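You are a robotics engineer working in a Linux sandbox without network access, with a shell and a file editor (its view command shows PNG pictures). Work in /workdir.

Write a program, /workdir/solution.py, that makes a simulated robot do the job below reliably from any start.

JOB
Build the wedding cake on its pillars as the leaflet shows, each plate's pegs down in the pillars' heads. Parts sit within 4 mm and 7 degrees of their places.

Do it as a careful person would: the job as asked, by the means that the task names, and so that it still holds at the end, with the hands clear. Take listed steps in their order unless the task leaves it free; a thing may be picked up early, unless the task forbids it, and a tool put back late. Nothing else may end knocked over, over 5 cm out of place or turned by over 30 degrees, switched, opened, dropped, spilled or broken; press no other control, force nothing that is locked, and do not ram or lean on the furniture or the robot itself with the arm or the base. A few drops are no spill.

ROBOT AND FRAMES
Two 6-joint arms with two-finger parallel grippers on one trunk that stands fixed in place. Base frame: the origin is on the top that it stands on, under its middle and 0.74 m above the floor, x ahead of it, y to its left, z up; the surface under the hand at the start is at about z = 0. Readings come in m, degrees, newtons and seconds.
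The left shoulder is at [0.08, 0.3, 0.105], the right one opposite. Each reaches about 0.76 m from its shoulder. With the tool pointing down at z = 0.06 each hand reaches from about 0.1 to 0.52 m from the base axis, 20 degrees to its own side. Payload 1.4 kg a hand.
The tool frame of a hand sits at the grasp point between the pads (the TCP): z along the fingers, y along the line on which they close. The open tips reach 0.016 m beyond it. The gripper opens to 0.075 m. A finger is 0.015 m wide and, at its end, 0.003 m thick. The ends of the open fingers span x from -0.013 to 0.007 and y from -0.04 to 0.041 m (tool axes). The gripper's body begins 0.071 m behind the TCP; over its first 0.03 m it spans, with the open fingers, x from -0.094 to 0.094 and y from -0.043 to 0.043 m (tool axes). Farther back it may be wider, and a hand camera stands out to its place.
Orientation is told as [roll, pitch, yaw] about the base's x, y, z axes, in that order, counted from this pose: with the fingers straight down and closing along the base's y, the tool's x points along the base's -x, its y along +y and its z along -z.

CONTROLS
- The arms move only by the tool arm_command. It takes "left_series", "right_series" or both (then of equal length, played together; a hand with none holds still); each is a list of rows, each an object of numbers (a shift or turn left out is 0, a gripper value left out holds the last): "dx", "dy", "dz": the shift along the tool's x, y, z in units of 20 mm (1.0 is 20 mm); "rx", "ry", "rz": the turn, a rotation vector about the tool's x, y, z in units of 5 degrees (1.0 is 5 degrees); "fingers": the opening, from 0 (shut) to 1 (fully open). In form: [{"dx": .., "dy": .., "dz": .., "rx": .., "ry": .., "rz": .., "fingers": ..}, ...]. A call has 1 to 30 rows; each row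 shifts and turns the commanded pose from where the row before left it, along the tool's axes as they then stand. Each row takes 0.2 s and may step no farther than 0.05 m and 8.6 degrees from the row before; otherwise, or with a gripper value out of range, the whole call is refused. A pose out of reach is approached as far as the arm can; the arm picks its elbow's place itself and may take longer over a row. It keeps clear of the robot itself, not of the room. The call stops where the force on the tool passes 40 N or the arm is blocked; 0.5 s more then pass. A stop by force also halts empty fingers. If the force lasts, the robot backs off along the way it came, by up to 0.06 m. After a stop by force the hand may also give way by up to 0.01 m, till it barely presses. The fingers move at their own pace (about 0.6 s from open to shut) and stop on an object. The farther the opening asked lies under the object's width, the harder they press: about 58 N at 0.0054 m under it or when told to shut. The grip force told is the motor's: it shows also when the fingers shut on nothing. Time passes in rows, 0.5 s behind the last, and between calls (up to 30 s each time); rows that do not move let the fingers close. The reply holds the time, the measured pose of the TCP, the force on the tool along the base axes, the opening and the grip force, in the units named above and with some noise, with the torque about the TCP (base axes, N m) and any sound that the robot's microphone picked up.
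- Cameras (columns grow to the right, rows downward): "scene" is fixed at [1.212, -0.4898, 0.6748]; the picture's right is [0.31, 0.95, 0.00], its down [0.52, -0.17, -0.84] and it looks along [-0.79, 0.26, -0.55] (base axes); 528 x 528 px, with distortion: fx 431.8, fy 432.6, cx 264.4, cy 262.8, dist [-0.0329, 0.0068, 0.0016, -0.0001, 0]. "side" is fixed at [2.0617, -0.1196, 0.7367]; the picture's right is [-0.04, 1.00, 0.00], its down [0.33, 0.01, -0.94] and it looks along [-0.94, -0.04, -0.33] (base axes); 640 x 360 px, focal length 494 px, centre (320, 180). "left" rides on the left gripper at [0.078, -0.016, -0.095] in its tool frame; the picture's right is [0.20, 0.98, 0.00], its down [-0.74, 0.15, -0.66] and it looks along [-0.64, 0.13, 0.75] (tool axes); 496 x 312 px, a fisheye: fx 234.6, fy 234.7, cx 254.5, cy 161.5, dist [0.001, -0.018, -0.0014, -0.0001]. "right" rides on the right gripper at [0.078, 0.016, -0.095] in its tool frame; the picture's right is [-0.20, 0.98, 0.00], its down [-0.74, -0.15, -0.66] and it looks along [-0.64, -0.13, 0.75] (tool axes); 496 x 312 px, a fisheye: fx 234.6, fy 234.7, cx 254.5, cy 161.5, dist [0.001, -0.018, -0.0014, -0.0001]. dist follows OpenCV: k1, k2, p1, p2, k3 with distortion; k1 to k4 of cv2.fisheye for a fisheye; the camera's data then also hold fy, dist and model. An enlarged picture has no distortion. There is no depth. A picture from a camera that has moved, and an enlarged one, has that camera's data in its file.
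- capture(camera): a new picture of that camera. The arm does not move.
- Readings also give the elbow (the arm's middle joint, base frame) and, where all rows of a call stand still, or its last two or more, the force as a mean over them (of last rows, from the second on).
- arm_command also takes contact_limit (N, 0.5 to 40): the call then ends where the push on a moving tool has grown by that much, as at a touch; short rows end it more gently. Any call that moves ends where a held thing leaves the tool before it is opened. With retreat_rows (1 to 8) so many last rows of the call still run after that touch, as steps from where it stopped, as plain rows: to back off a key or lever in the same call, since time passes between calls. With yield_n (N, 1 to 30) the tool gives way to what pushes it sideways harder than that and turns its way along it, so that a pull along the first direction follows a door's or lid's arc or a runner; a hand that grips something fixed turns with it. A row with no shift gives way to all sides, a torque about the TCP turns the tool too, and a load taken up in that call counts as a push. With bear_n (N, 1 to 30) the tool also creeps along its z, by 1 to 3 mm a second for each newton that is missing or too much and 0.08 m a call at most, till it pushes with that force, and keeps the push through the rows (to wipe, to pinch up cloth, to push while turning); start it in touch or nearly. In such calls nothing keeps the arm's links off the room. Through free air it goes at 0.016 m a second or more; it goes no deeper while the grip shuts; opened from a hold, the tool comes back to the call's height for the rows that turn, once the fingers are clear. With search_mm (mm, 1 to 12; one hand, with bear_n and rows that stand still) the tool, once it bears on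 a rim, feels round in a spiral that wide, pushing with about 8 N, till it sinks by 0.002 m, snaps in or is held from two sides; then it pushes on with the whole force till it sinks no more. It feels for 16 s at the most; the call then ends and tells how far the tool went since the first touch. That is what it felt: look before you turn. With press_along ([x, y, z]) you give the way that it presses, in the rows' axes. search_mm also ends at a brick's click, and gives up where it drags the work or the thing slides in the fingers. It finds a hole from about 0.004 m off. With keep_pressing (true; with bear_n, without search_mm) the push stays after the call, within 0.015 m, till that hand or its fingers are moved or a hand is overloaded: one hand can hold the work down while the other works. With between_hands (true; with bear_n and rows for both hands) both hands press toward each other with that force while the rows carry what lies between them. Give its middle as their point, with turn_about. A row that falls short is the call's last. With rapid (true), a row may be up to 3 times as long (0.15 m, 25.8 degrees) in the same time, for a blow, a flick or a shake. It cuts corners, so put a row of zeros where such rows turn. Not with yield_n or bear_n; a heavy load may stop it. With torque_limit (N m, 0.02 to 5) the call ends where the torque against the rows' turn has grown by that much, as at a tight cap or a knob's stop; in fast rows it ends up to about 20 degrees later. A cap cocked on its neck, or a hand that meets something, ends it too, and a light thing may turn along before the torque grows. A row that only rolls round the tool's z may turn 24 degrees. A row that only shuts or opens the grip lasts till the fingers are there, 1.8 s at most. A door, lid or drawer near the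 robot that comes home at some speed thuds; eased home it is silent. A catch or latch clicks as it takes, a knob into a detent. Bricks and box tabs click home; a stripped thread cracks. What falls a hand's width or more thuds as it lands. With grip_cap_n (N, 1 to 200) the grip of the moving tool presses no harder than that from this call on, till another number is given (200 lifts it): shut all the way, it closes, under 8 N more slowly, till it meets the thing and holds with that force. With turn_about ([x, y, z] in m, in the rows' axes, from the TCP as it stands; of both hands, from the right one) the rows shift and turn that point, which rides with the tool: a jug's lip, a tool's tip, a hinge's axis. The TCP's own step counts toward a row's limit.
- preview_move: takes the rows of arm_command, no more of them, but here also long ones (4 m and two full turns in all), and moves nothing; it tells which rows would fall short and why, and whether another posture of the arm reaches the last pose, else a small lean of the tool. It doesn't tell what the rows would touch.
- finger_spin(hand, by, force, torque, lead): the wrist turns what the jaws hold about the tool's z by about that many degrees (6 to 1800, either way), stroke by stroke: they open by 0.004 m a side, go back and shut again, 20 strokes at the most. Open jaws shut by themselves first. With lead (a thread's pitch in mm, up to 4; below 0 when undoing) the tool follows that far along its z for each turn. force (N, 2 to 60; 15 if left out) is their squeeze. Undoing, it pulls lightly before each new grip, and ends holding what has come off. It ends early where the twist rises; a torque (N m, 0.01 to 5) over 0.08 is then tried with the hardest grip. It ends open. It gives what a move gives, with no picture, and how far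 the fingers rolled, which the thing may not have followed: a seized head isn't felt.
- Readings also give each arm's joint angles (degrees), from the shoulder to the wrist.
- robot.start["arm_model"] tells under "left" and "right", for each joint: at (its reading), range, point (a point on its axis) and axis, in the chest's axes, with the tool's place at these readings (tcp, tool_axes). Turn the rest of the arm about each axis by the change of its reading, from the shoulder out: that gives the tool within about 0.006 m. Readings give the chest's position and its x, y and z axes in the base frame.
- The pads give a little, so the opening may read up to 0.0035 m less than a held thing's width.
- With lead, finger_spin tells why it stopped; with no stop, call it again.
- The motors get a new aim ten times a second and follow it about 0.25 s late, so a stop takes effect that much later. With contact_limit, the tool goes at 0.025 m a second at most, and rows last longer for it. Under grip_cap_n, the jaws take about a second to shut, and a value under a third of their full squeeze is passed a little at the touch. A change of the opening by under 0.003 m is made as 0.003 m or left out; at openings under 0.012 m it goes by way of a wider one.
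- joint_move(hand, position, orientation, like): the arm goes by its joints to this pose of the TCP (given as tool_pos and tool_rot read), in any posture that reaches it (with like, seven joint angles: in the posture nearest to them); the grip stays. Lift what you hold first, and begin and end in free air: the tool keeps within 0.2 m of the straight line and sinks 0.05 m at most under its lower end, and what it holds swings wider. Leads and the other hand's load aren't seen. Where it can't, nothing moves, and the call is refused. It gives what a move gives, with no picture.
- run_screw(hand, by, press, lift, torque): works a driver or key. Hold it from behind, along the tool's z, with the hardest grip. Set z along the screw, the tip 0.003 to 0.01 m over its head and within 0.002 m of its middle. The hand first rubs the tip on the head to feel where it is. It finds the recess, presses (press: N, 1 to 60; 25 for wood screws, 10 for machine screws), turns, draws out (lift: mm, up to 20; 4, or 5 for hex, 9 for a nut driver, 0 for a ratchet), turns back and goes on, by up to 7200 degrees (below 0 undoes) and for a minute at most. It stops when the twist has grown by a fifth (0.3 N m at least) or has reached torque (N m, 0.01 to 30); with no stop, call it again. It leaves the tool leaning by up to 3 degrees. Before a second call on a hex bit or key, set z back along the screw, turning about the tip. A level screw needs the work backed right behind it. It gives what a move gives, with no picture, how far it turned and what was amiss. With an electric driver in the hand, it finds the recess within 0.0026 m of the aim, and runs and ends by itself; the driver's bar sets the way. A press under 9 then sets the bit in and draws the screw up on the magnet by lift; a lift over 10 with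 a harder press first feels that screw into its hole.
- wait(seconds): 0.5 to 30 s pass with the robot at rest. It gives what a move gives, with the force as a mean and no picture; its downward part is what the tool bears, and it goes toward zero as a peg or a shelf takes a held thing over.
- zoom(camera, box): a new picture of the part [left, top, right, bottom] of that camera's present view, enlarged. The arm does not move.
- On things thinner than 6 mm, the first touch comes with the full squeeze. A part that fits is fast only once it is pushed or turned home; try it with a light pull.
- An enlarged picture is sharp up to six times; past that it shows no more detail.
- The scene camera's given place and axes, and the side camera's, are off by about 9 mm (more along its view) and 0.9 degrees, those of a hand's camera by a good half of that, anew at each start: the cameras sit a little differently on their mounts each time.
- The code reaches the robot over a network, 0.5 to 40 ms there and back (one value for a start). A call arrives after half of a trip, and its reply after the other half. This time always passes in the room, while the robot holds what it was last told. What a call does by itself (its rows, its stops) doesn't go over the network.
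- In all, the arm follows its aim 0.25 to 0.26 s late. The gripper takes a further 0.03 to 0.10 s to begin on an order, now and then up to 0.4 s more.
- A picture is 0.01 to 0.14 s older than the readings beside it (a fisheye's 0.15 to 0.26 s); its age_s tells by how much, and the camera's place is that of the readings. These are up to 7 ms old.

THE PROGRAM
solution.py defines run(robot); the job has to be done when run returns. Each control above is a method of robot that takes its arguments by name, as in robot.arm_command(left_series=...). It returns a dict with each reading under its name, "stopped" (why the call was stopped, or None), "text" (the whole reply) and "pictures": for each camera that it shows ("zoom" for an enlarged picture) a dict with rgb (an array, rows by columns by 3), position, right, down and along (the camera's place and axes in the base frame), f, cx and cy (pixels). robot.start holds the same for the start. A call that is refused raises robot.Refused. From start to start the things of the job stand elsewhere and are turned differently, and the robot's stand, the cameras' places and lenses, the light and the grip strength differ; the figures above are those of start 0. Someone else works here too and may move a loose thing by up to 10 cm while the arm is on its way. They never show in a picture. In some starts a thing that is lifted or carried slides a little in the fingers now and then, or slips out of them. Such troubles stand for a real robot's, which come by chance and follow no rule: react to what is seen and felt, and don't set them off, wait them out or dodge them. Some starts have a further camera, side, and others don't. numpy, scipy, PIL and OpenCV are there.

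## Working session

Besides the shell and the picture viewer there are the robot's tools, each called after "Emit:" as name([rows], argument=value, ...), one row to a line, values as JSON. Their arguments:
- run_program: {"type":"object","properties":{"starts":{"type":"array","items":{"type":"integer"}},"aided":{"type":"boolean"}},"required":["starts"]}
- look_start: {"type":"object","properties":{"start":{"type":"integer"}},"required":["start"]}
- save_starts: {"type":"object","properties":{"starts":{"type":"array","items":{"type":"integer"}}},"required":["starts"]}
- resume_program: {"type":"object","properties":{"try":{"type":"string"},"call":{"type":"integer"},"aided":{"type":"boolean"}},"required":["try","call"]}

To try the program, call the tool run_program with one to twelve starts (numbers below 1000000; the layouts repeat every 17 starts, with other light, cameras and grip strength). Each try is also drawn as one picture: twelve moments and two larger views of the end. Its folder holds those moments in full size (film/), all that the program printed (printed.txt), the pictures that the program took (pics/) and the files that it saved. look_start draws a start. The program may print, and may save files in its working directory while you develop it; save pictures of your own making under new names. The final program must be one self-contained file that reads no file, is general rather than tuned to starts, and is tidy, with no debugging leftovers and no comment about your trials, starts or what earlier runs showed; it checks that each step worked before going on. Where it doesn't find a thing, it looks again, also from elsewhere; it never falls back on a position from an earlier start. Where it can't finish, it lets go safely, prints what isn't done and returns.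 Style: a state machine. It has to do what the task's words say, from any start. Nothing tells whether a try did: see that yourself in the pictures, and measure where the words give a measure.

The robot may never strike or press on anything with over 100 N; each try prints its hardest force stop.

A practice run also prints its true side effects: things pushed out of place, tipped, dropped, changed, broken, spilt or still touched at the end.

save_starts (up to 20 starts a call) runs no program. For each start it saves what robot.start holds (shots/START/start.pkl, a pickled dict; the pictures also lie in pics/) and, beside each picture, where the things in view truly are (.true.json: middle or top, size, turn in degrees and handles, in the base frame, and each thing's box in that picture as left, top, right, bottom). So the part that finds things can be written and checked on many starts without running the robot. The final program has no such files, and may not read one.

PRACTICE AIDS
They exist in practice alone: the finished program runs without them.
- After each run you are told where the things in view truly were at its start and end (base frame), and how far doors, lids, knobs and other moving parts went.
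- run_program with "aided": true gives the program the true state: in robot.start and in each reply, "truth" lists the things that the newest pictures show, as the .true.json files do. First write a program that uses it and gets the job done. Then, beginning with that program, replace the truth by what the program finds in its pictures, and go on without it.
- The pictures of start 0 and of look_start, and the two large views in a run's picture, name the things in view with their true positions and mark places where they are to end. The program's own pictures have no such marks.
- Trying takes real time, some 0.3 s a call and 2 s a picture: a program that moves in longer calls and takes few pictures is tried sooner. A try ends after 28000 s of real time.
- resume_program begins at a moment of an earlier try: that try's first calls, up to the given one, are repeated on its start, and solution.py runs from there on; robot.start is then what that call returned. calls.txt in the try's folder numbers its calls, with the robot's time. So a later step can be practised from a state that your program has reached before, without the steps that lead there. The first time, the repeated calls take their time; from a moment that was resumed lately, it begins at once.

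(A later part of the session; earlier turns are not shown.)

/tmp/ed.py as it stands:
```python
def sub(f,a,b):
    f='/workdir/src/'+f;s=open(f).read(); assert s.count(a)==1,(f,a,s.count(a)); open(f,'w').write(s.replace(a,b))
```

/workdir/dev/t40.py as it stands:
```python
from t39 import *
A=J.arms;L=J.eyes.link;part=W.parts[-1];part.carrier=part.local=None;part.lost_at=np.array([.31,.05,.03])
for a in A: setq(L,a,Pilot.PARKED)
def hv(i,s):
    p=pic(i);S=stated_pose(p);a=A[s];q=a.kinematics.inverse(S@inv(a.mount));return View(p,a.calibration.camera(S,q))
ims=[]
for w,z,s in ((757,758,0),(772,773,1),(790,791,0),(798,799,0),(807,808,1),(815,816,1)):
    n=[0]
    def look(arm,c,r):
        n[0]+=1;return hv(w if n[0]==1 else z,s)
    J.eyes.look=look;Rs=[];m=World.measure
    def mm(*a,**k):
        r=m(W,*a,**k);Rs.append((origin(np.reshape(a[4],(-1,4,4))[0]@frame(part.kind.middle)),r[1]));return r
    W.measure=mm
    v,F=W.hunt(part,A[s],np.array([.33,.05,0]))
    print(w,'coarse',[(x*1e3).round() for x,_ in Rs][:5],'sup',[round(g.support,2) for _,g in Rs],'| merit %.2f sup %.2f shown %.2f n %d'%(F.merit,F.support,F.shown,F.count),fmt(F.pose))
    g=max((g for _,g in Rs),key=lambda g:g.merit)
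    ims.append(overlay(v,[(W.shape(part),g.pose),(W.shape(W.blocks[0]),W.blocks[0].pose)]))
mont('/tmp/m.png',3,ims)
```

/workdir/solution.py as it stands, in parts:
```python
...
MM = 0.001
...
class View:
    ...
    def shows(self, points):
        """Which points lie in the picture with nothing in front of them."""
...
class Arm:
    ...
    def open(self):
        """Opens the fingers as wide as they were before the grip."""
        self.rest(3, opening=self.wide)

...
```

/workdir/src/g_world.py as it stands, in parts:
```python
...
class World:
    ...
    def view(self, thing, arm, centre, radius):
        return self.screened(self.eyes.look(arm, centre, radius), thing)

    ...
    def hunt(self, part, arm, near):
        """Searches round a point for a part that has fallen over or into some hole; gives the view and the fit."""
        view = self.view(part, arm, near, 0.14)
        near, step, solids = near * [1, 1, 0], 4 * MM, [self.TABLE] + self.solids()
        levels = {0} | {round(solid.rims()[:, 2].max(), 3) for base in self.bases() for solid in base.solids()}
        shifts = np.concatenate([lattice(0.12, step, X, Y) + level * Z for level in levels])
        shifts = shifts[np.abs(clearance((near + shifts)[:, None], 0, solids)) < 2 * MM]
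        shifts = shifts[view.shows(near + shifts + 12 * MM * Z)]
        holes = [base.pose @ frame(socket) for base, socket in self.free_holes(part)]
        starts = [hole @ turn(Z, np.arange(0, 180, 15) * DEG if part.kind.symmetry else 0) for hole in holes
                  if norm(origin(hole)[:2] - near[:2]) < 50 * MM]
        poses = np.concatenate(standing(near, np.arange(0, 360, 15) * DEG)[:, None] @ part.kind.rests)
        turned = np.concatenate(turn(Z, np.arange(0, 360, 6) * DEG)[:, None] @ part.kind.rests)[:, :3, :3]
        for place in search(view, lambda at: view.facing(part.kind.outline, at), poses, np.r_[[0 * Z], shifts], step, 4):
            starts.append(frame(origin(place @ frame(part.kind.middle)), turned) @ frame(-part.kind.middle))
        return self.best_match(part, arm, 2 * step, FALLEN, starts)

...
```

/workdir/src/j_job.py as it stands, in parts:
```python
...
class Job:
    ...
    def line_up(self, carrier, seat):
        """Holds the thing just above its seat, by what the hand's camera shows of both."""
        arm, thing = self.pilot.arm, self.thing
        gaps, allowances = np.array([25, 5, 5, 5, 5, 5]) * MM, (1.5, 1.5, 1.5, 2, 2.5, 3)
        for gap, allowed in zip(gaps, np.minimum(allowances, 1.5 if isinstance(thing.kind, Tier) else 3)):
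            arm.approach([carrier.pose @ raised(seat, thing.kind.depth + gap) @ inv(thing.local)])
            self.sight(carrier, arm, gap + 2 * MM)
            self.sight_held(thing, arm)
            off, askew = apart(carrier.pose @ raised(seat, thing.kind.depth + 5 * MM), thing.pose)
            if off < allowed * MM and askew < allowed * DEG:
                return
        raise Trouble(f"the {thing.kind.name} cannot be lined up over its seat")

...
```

```bash
cd /workdir; python3 - <<'E'
exec(open('/tmp/ed.py').read())
sub('g_world.py',"shifts = shifts[view.shows(near + shifts + 12 * MM * Z)]","shifts = np.r_[[0 * Z], shifts[view.shows(near + shifts + 12 * MM * Z)]]")
sub('g_world.py',"poses, np.r_[[0 * Z], shifts], step, 4):","poses, shifts, step, 4):")
sub('j_job.py','''        """Holds the thing just above its seat, by what the hand's camera shows of both."""
        arm, thing = self.pilot.arm, self.thing
        gaps, allowances = np.array([25, 5, 5, 5, 5, 5]) * MM, (1.5, 1.5, 1.5, 2, 2.5, 3)
        for gap, allowed in zip(gaps, np.minimum(allowances, 1.5 if isinstance(thing.kind, Tier) else 3)):
''','''        """Holds the thing just above its seat, by what the hand's camera shows of both.
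        A small part's pointed peg finds its own way in, so its last tries may be less exact."""
        arm, thing = self.pilot.arm, self.thing
        allowances = [1.5] * 6 if isinstance(thing.kind, Tier) else [1.5, 1.5, 1.5, 2, 2.5, 3]
        for gap, allowed in zip(np.array([25, 5, 5, 5, 5, 5]) * MM, allowances):
''')
E
cat src/[a-z]_*.py > solution.py; python3 -m py_compile solution.py; awk 'length>120' solution.py | wc -l; grep -c -i -E "truth|pickle|inject|log\(" solution.py; md5sum solution.py; cp solution.py final_v2.py.txt; cd dev; python3 t40.py | sed 's/.*|//'
```

```text
0
0
1164c82f8b81ec475910e3276531f780  solution.py
 merit 0.54 sup 0.54 shown 0.77 n 97 [341.5  81.5  11.5] yaw -38.1 lean 78.35
 merit 0.63 sup 0.63 shown 0.80 n 133 [311.2  64.9  11.8] yaw 131.4 lean 103.24
 merit 0.56 sup 0.56 shown 0.93 n 154 [310.9  64.4   6.9] yaw 129.8 lean 103.55
 merit 0.66 sup 0.66 shown 0.90 n 148 [309.6  64.9  12.5] yaw 130.6 lean 100.89
 merit 0.67 sup 0.67 shown 0.80 n 132 [310.2  65.6  13.6] yaw 129.9 lean 101.14
 merit 0.73 sup 0.73 shown 0.87 n 144 [313.   66.9  13.6] yaw 129.5 lean 101.79
```

Emit:
run_program(starts=[1012,1013,1014,1015,1016,1017,1018,1019,1020])

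```text
start 1012: the program ran to its end; ended at 956 s after 832 calls; force stops 0; side effects: none; picture: runs/027_start1012/film.png
truly, at the start (base frame, m): bottom cake tier middle [0.412, -0.123, 0.036], turned 131.0 degrees; middle cake tier middle [0.602, -0.278, 0.034], turned 139.0 degrees; top cake tier middle [0.446, -0.407, 0.031], turned 114.0 degrees; tall cake pillar middle [0.258, 0.038, 0.048], turned -58.0 degrees; tall cake pillar middle [0.226, 0.088, 0.048], turned -58.0 degrees; tall cake pillar middle [0.194, 0.139, 0.048], turned -58.0 degrees; short cake pillar middle [0.308, 0.07, 0.04], turned -58.0 degrees; short cake pillar middle [0.276, 0.12, 0.04], turned -58.0 degrees; short cake pillar middle [0.244, 0.171, 0.04], turned -58.0 degrees; rose posy middle [0.222, -0.193, 0.04], turned -49.0 degrees; heart topper middle [0.162, -0.125, 0.048], turned 131.0 degrees; pillar block middle [0.251, 0.104, 0.016], turned 122.0 degrees; trimmings block middle [0.192, -0.159, 0.016], turned 131.0 degrees; leaflet middle [0.336, -0.629, 0.133], turned 121.0 degrees
truly, at the end (base frame, m): bottom cake tier middle [0.412, -0.123, 0.036], turned 131.0 degrees; middle cake tier middle [0.412, -0.123, 0.15], turned 131.0 degrees; top cake tier middle [0.41, -0.122, 0.242], turned -109.0 degrees; tall cake pillar middle [0.464, -0.141, 0.089], turned -90.0 degrees; tall cake pillar middle [0.402, -0.07, 0.089], turned -79.0 degrees; tall cake pillar middle [0.371, -0.159, 0.089], turned -108.0 degrees; short cake pillar middle [0.443, -0.133, 0.192], turned -90.0 degrees; short cake pillar middle [0.385, -0.145, 0.192], turned -92.0 degrees; short cake pillar middle [0.404, -0.089, 0.192], turned -99.0 degrees; rose posy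 middle [0.412, -0.123, 0.081], turned -51.0 degrees; heart topper middle [0.41, -0.123, 0.289], turned -48.0 degrees; trimmings block middle [0.192, -0.159, 0.016], turned 131.0 degrees; pillar block middle [0.251, 0.104, 0.016], turned 122.0 degrees
The cake is built.

start 1013: the program ran to its end; ended at 913 s after 788 calls; force stops 0; side effects: none; picture: runs/027_start1013/film.png
truly, at the start (base frame, m): bottom cake tier middle [0.379, -0.162, 0.036], turned 133.0 degrees; middle cake tier middle [0.635, -0.338, 0.034], turned 138.0 degrees; top cake tier middle [0.467, -0.43, 0.031], turned 136.0 degrees; tall cake pillar middle [0.248, 0.036, 0.048], turned -62.0 degrees; tall cake pillar middle [0.22, 0.089, 0.048], turned -62.0 degrees; tall cake pillar middle [0.192, 0.142, 0.048], turned -62.0 degrees; short cake pillar middle [0.301, 0.064, 0.04], turned -62.0 degrees; short cake pillar middle [0.273, 0.117, 0.04], turned -62.0 degrees; short cake pillar middle [0.245, 0.17, 0.04], turned -62.0 degrees; rose posy middle [0.193, -0.078, 0.04], turned -60.0 degrees; heart topper middle [0.148, 0.0, 0.048], turned 120.0 degrees; pillar block middle [0.246, 0.103, 0.016], turned 118.0 degrees; leaflet middle [0.39, -0.628, 0.133], turned 133.0 degrees; trimmings block middle [0.171, -0.039, 0.016], turned 120.0 degrees
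truly, at the end (base frame, m): bottom cake tier middle [0.379, -0.162, 0.036], turned 133.0 degrees; middle cake tier middle [0.379, -0.162, 0.15], turned 134.0 degrees; top cake tier middle [0.379, -0.161, 0.242], turned -106.0 degrees; tall cake pillar middle [0.431, -0.178, 0.089], turned -106.0 degrees; tall cake pillar middle [0.339, -0.2, 0.089], turned -107.0 degrees; tall cake pillar middle [0.366, -0.108, 0.089], turned -96.0 degrees; short cake pillar middle [0.412, -0.171, 0.192], turned -91.0 degrees; short cake pillar middle [0.371, -0.128, 0.192], turned -106.0 degrees; short cake pillar middle [0.355, -0.185, 0.192], turned -107.0 degrees; rose posy middle [0.379, -0.162, 0.081], turned -97.0 degrees; heart topper middle [0.379, -0.161, 0.289], turned -46.0 degrees; pillar block middle [0.246, 0.103, 0.016], turned 118.0 degrees
The cake is built.

start 1014: the program ran to its end; ended at 892 s after 786 calls; force stops 0; side effects: none; picture: runs/027_start1014/film.png
truly, at the start (base frame, m): bottom cake tier middle [0.406, -0.145, 0.036], turned 133.0 degrees; middle cake tier middle [0.609, -0.298, 0.034], turned 136.0 degrees; top cake tier middle [0.505, -0.431, 0.031], turned 131.0 degrees; tall cake pillar middle [0.27, 0.036, 0.048], turned -47.0 degrees; tall cake pillar middle [0.229, 0.08, 0.048], turned -47.0 degrees; tall cake pillar middle [0.187, 0.124, 0.048], turned -47.0 degrees; short cake pillar middle [0.313, 0.077, 0.04], turned -47.0 degrees; short cake pillar middle [0.272, 0.121, 0.04], turned -47.0 degrees; short cake pillar middle [0.231, 0.165, 0.04], turned -47.0 degrees; rose posy middle [0.166, -0.062, 0.04], turned -71.0 degrees; heart topper middle [0.136, 0.023, 0.048], turned 109.0 degrees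; pillar block middle [0.25, 0.101, 0.016], turned 133.0 degrees; leaflet middle [0.305, -0.57, 0.133], turned 148.0 degrees; trimmings block middle [0.151, -0.019, 0.016], turned 109.0 degrees
truly, at the end (base frame, m): bottom cake tier middle [0.406, -0.145, 0.036], turned 133.0 degrees; middle cake tier middle [0.407, -0.144, 0.15], turned 133.0 degrees; top cake tier middle [0.405, -0.143, 0.242], turned -107.0 degrees; tall cake pillar middle [0.394, -0.091, 0.089], turned -37.0 degrees; tall cake pillar middle [0.366, -0.182, 0.089], turned -88.0 degrees; tall cake pillar middle [0.459, -0.161, 0.089], turned -90.0 degrees; short cake pillar middle [0.382, -0.167, 0.192], turned -78.0 degrees; short cake pillar middle [0.439, -0.153, 0.192], turned -87.0 degrees; short cake pillar middle [0.399, -0.111, 0.192], turned -97.0 degrees; rose posy middle [0.406, -0.146, 0.081], turned -109.0 degrees; heart topper middle [0.406, -0.142, 0.289], turned -47.0 degrees; leaflet middle [0.305, -0.57, 0.133], turned 148.0 degrees; pillar block middle [0.25, 0.101, 0.016], turned 133.0 degrees
The cake is built.

start 1015: the program ran to its end; ended at 910 s after 774 calls; force stops 0; side effects: none; picture: runs/027_start1015/film.png
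truly, at the start (base frame, m): bottom cake tier middle [0.343, -0.127, 0.036], turned 140.0 degrees; middle cake tier middle [0.583, -0.271, 0.034], turned 132.0 degrees; top cake tier middle [0.378, -0.421, 0.031], turned 131.0 degrees; tall cake pillar middle [0.266, 0.052, 0.048], turned -36.0 degrees; tall cake pillar middle [0.218, 0.088, 0.048], turned -36.0 degrees; tall cake pillar middle [0.169, 0.123, 0.048], turned -36.0 degrees; short cake pillar middle [0.301, 0.101, 0.04], turned -36.0 degrees; short cake pillar middle [0.253, 0.136, 0.04], turned -36.0 degrees; short cake pillar middle [0.205, 0.172, 0.04], turned -36.0 degrees; rose posy middle [0.158, -0.026, 0.04], turned -59.0 degrees; heart topper middle [0.112, 0.052, 0.048], turned 121.0 degrees; pillar block middle [0.235, 0.112, 0.016], turned 144.0 degrees; leaflet middle [0.286, -0.641, 0.133], turned 136.0 degrees; trimmings block middle [0.135, 0.013, 0.016], turned 121.0 degrees
truly, at the end (base frame, m): bottom cake tier middle [0.343, -0.127, 0.036], turned 140.0 degrees; middle cake tier middle [0.343, -0.126, 0.15], turned 139.0 degrees; top cake tier middle [0.343, -0.128, 0.242], turned -101.0 degrees; tall cake pillar middle [0.307, -0.168, 0.089], turned -71.0 degrees; tall cake pillar middle [0.396, -0.136, 0.089], turned -82.0 degrees; tall cake pillar middle [0.324, -0.074, 0.089], turned -73.0 degrees; short cake pillar middle [0.32, -0.152, 0.192], turned -72.0 degrees; short cake pillar middle [0.376, -0.133, 0.192], turned -82.0 degrees; short cake pillar middle [0.332, -0.095, 0.192], turned -75.0 degrees; rose posy middle [0.342, -0.127, 0.081], turned -102.0 degrees; heart topper middle [0.343, -0.127, 0.289], turned -41.0 degrees
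The cake is built.

start 1016: the program ran to its end; ended at 877 s after 748 calls; force stops 0; side effects: none; picture: runs/027_start1016/film.png
truly, at the start (base frame, m): bottom cake tier middle [0.382, -0.122, 0.036], turned 134.0 degrees; middle cake tier middle [0.58, -0.257, 0.034], turned 139.0 degrees; top cake tier middle [0.426, -0.36, 0.031], turned 136.0 degrees; tall cake pillar middle [0.29, 0.031, 0.048], turned -40.0 degrees; tall cake pillar middle [0.244, 0.069, 0.048], turned -40.0 degrees; tall cake pillar middle [0.198, 0.108, 0.048], turned -40.0 degrees; short cake pillar middle [0.328, 0.077, 0.04], turned -40.0 degrees; short cake pillar middle [0.282, 0.115, 0.04], turned -40.0 degrees; short cake pillar middle [0.236, 0.154, 0.04], turned -40.0 degrees; rose posy middle [0.178, -0.05, 0.04], turned -78.0 degrees; heart topper middle [0.159, 0.038, 0.048], turned 102.0 degrees; pillar block middle [0.263, 0.092, 0.016], turned 140.0 degrees; leaflet middle [0.386, -0.644, 0.133], turned 151.0 degrees; trimmings block middle [0.169, -0.006, 0.016], turned 102.0 degrees
truly, at the end (base frame, m): bottom cake tier middle [0.382, -0.122, 0.036], turned 134.0 degrees; middle cake tier middle [0.383, -0.122, 0.15], turned 134.0 degrees; top cake tier middle [0.381, -0.122, 0.242], turned -106.0 degrees; tall cake pillar middle [0.435, -0.137, 0.089], turned -77.0 degrees; tall cake pillar middle [0.368, -0.069, 0.089], turned -57.0 degrees; tall cake pillar middle [0.342, -0.16, 0.089], turned -87.0 degrees; short cake pillar middle [0.358, -0.146, 0.192], turned -77.0 degrees; short cake pillar middle [0.415, -0.132, 0.192], turned -86.0 degrees; short cake pillar middle [0.374, -0.089, 0.192], turned -96.0 degrees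; rose posy middle [0.381, -0.122, 0.081], turned -114.0 degrees; heart topper middle [0.381, -0.122, 0.289], turned -46.0 degrees
The cake is built.

start 1017: the program ran to its end; ended at 1472 s after 914 calls; force stops 0; side effects: cake middle on the floor; picture: runs/027_start1017/film.png
truly, at the start (base frame, m): bottom cake tier middle [0.374, -0.116, 0.036], turned 144.0 degrees; middle cake tier middle [0.616, -0.281, 0.034], turned 131.0 degrees; top cake tier middle [0.456, -0.402, 0.031], turned 123.0 degrees; tall cake pillar middle [0.265, 0.059, 0.048], turned -44.0 degrees; tall cake pillar middle [0.222, 0.1, 0.048], turned -44.0 degrees; tall cake pillar middle [0.178, 0.142, 0.048], turned -44.0 degrees; short cake pillar middle [0.307, 0.102, 0.04], turned -44.0 degrees; short cake pillar middle [0.263, 0.144, 0.04], turned -44.0 degrees; short cake pillar middle [0.22, 0.185, 0.04], turned -44.0 degrees; rose posy middle [0.185, 0.021, 0.04], turned -27.0 degrees; heart topper middle [0.105, 0.061, 0.048], turned 153.0 degrees; pillar block middle [0.242, 0.122, 0.016], turned 136.0 degrees; leaflet middle [0.297, -0.611, 0.133], turned 131.0 degrees; trimmings block middle [0.145, 0.041, 0.016], turned 153.0 degrees
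truly, at the end (base frame, m): bottom cake tier middle [0.374, -0.116, 0.036], turned 144.0 degrees; middle cake tier middle [0.587, 0.105, -0.706], turned 130.0 degrees; top cake tier middle [0.581, -0.435, 0.031], turned 124.0 degrees; tall cake pillar middle [0.429, -0.122, 0.089], turned -89.0 degrees; tall cake pillar middle [0.341, -0.16, 0.089], turned -86.0 degrees; tall cake pillar middle [0.352, -0.066, 0.089], turned -78.0 degrees; short cake pillar middle [0.307, 0.102, 0.04], turned -44.0 degrees; short cake pillar middle [0.263, 0.144, 0.04], turned -44.0 degrees; short cake pillar middle [0.22, 0.185, 0.04], turned -44.0 degrees; rose posy middle [0.374, -0.115, 0.081], turned -13.0 degrees; heart topper middle [0.105, 0.061, 0.048], turned 153.0 degrees; pillar block middle [0.242, 0.122, 0.016], turned 136.0 degrees
Trouble in PINCH: the right arm stopped: stopped in row 24 (right hand): the held thing left the tool; the commanded pose is now the measured one.
Trouble in PINCH: the fingers did not close on the middle tier's plate.
Trouble in SURVEY: the middle tier is not to be seen.
Trouble in SURVEY: the middle tier is not to be seen.
Trouble in SURVEY: the middle tier is not to be seen.
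Trouble in SURVEY: the middle tier is not to be seen.
Trouble in SURVEY: the middle tier is not to be seen.
Trouble in SURVEY: the middle tier is not to be seen.
Trouble in SURVEY: the middle tier is not to be seen.
Trouble in SURVEY: the middle tier is not to be seen.
Trouble in SURVEY: the middle tier is not to be seen.
Not done: middle tier, short pillar, short pillar, short pillar, top tier, heart topper.

start 1018: the program ran to its end; ended at 945 s after 809 calls; force stops 0; side effects: none; picture: runs/027_start1018/film.png
truly, at the start (base frame, m): bottom cake tier middle [0.367, -0.199, 0.036], turned 130.0 degrees; middle cake tier middle [0.622, -0.325, 0.034], turned 135.0 degrees; top cake tier middle [0.445, -0.441, 0.031], turned 113.0 degrees; tall cake pillar middle [0.284, 0.042, 0.048], turned -38.0 degrees; tall cake pillar middle [0.236, 0.079, 0.048], turned -38.0 degrees; tall cake pillar middle [0.189, 0.116, 0.048], turned -38.0 degrees; short cake pillar middle [0.321, 0.089, 0.04], turned -38.0 degrees; short cake pillar middle [0.274, 0.126, 0.04], turned -38.0 degrees; short cake pillar middle [0.227, 0.163, 0.04], turned -38.0 degrees; rose posy middle [0.231, -0.078, 0.04], turned -67.0 degrees; heart topper middle [0.196, 0.005, 0.048], turned 113.0 degrees; pillar block middle [0.255, 0.103, 0.016], turned 142.0 degrees; leaflet middle [0.31, -0.601, 0.133], turned 136.0 degrees; trimmings block middle [0.213, -0.036, 0.016], turned 113.0 degrees
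truly, at the end (base frame, m): bottom cake tier middle [0.367, -0.199, 0.036], turned 130.0 degrees; middle cake tier middle [0.369, -0.198, 0.15], turned 130.0 degrees; top cake tier middle [0.371, -0.199, 0.242], turned -111.0 degrees; tall cake pillar middle [0.419, -0.218, 0.089], turned -91.0 degrees; tall cake pillar middle [0.358, -0.144, 0.089], turned -40.0 degrees; tall cake pillar middle [0.325, -0.234, 0.089], turned -102.0 degrees; short cake pillar middle [0.401, -0.21, 0.192], turned -92.0 degrees; short cake pillar middle [0.364, -0.165, 0.192], turned -100.0 degrees; short cake pillar middle [0.343, -0.22, 0.192], turned -96.0 degrees; rose posy middle [0.367, -0.199, 0.081], turned -100.0 degrees; heart topper middle [0.371, -0.198, 0.289], turned -50.0 degrees; leaflet middle [0.31, -0.601, 0.133], turned 136.0 degrees; pillar block middle [0.255, 0.103, 0.016], turned 142.0 degrees
The cake is built.

start 1019: the program ran to its end; ended at 899 s after 780 calls; force stops 0; side effects: none; picture: runs/027_start1019/film.png
truly, at the start (base frame, m): bottom cake tier middle [0.395, -0.109, 0.036], turned 137.0 degrees; middle cake tier middle [0.605, -0.301, 0.034], turned 141.0 degrees; top cake tier middle [0.428, -0.364, 0.031], turned 135.0 degrees; tall cake pillar middle [0.301, 0.037, 0.048], turned -28.0 degrees; tall cake pillar middle [0.248, 0.066, 0.048], turned -28.0 degrees; tall cake pillar middle [0.195, 0.094, 0.048], turned -28.0 degrees; short cake pillar middle [0.329, 0.09, 0.04], turned -28.0 degrees; short cake pillar middle [0.277, 0.118, 0.04], turned -28.0 degrees; short cake pillar middle [0.224, 0.147, 0.04], turned -28.0 degrees; rose posy middle [0.149, -0.146, 0.04], turned -52.0 degrees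; heart topper middle [0.093, -0.076, 0.048], turned 128.0 degrees; pillar block middle [0.262, 0.092, 0.016], turned 152.0 degrees; leaflet middle [0.347, -0.611, 0.133], turned 141.0 degrees; trimmings block middle [0.121, -0.111, 0.016], turned 128.0 degrees
truly, at the end (base frame, m): bottom cake tier middle [0.395, -0.109, 0.036], turned 137.0 degrees; middle cake tier middle [0.397, -0.109, 0.15], turned 137.0 degrees; top cake tier middle [0.397, -0.107, 0.242], turned -103.0 degrees; tall cake pillar middle [0.379, -0.056, 0.089], turned -43.0 degrees; tall cake pillar middle [0.358, -0.149, 0.089], turned -63.0 degrees; tall cake pillar middle [0.449, -0.121, 0.089], turned -73.0 degrees; short cake pillar middle [0.387, -0.076, 0.192], turned -42.0 degrees; short cake pillar middle [0.373, -0.133, 0.192], turned -63.0 degrees; short cake pillar middle [0.429, -0.116, 0.192], turned -74.0 degrees; rose posy middle [0.395, -0.109, 0.081], turned -23.0 degrees; heart topper middle [0.397, -0.106, 0.289], turned -42.0 degrees; leaflet middle [0.347, -0.611, 0.133], turned 141.0 degrees
The cake is built.

start 1020: the program ran to its end; ended at 896 s after 778 calls; force stops 0; side effects: none; picture: runs/027_start1020/film.png
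truly, at the start (base frame, m): bottom cake tier middle [0.376, -0.157, 0.036], turned 133.0 degrees; middle cake tier middle [0.599, -0.284, 0.034], turned 138.0 degrees; top cake tier middle [0.46, -0.392, 0.031], turned 131.0 degrees; tall cake pillar middle [0.278, -0.017, 0.048], turned -48.0 degrees; tall cake pillar middle [0.238, 0.028, 0.048], turned -48.0 degrees; tall cake pillar middle [0.198, 0.073, 0.048], turned -48.0 degrees; short cake pillar middle [0.323, 0.023, 0.04], turned -48.0 degrees; short cake pillar middle [0.283, 0.068, 0.04], turned -48.0 degrees; short cake pillar middle [0.243, 0.113, 0.04], turned -48.0 degrees; rose posy middle [0.198, -0.094, 0.04], turned -41.0 degrees; heart topper middle [0.13, -0.035, 0.048], turned 139.0 degrees; pillar block middle [0.261, 0.048, 0.016], turned 132.0 degrees; leaflet middle [0.388, -0.636, 0.133], turned 147.0 degrees; trimmings block middle [0.164, -0.065, 0.016], turned 139.0 degrees
truly, at the end (base frame, m): bottom cake tier middle [0.376, -0.157, 0.036], turned 133.0 degrees; middle cake tier middle [0.377, -0.156, 0.15], turned 133.0 degrees; top cake tier middle [0.377, -0.154, 0.242], turned -107.0 degrees; tall cake pillar middle [0.336, -0.194, 0.089], turned -77.0 degrees; tall cake pillar middle [0.429, -0.173, 0.089], turned -88.0 degrees; tall cake pillar middle [0.364, -0.104, 0.089], turned -51.0 degrees; short cake pillar middle [0.352, -0.179, 0.192], turned -78.0 degrees; short cake pillar middle [0.37, -0.122, 0.192], turned -78.0 degrees; short cake pillar middle [0.41, -0.166, 0.192], turned -88.0 degrees; rose posy middle [0.376, -0.157, 0.081], turned -78.0 degrees; heart topper middle [0.377, -0.154, 0.289], turned -47.0 degrees
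Trouble in PINCH: the middle tier is not where it was.
The cake is built.
```

```bash
cd /workdir; ls runs | tail -15; cat runs/027_start1017/printed.txt; ls runs/027_start1017/pics | wc -l; md5sum solution.py; wc -l src/*.py
```

```text
025_start1000
026_start85
026_start88
026_start89
026_start97
026_start99
027_start1012
027_start1013
027_start1014
027_start1015
027_start1016
027_start1017
027_start1018
027_start1019
027_start1020
Trouble in PINCH: the right arm stopped: stopped in row 24 (right hand): the held thing left the tool; the commanded pose is now the measured one.
Trouble in PINCH: the fingers did not close on the middle tier's plate.
Trouble in SURVEY: the middle tier is not to be seen.
Trouble in SURVEY: the middle tier is not to be seen.
Trouble in SURVEY: the middle tier is not to be seen.
Trouble in SURVEY: the middle tier is not to be seen.
Trouble in SURVEY: the middle tier is not to be seen.
Trouble in SURVEY: the middle tier is not to be seen.
Trouble in SURVEY: the middle tier is not to be seen.
Trouble in SURVEY: the middle tier is not to be seen.
Trouble in SURVEY: the middle tier is not to be seen.
Not done: middle tier, short pillar, short pillar, short pillar, top tier, heart topper.
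978
1164c82f8b81ec475910e3276531f780  solution.py
   131 src/a_geom.py
   168 src/b_kin.py
   106 src/c_shapes.py
   224 src/c_things.py
   150 src/d_vision.py
   216 src/e_arm.py
    45 src/f_eyes.py
   281 src/g_world.py
   132 src/h_pilot.py
   260 src/i_plans.py
   508 src/j_job.py
  2221 total
```

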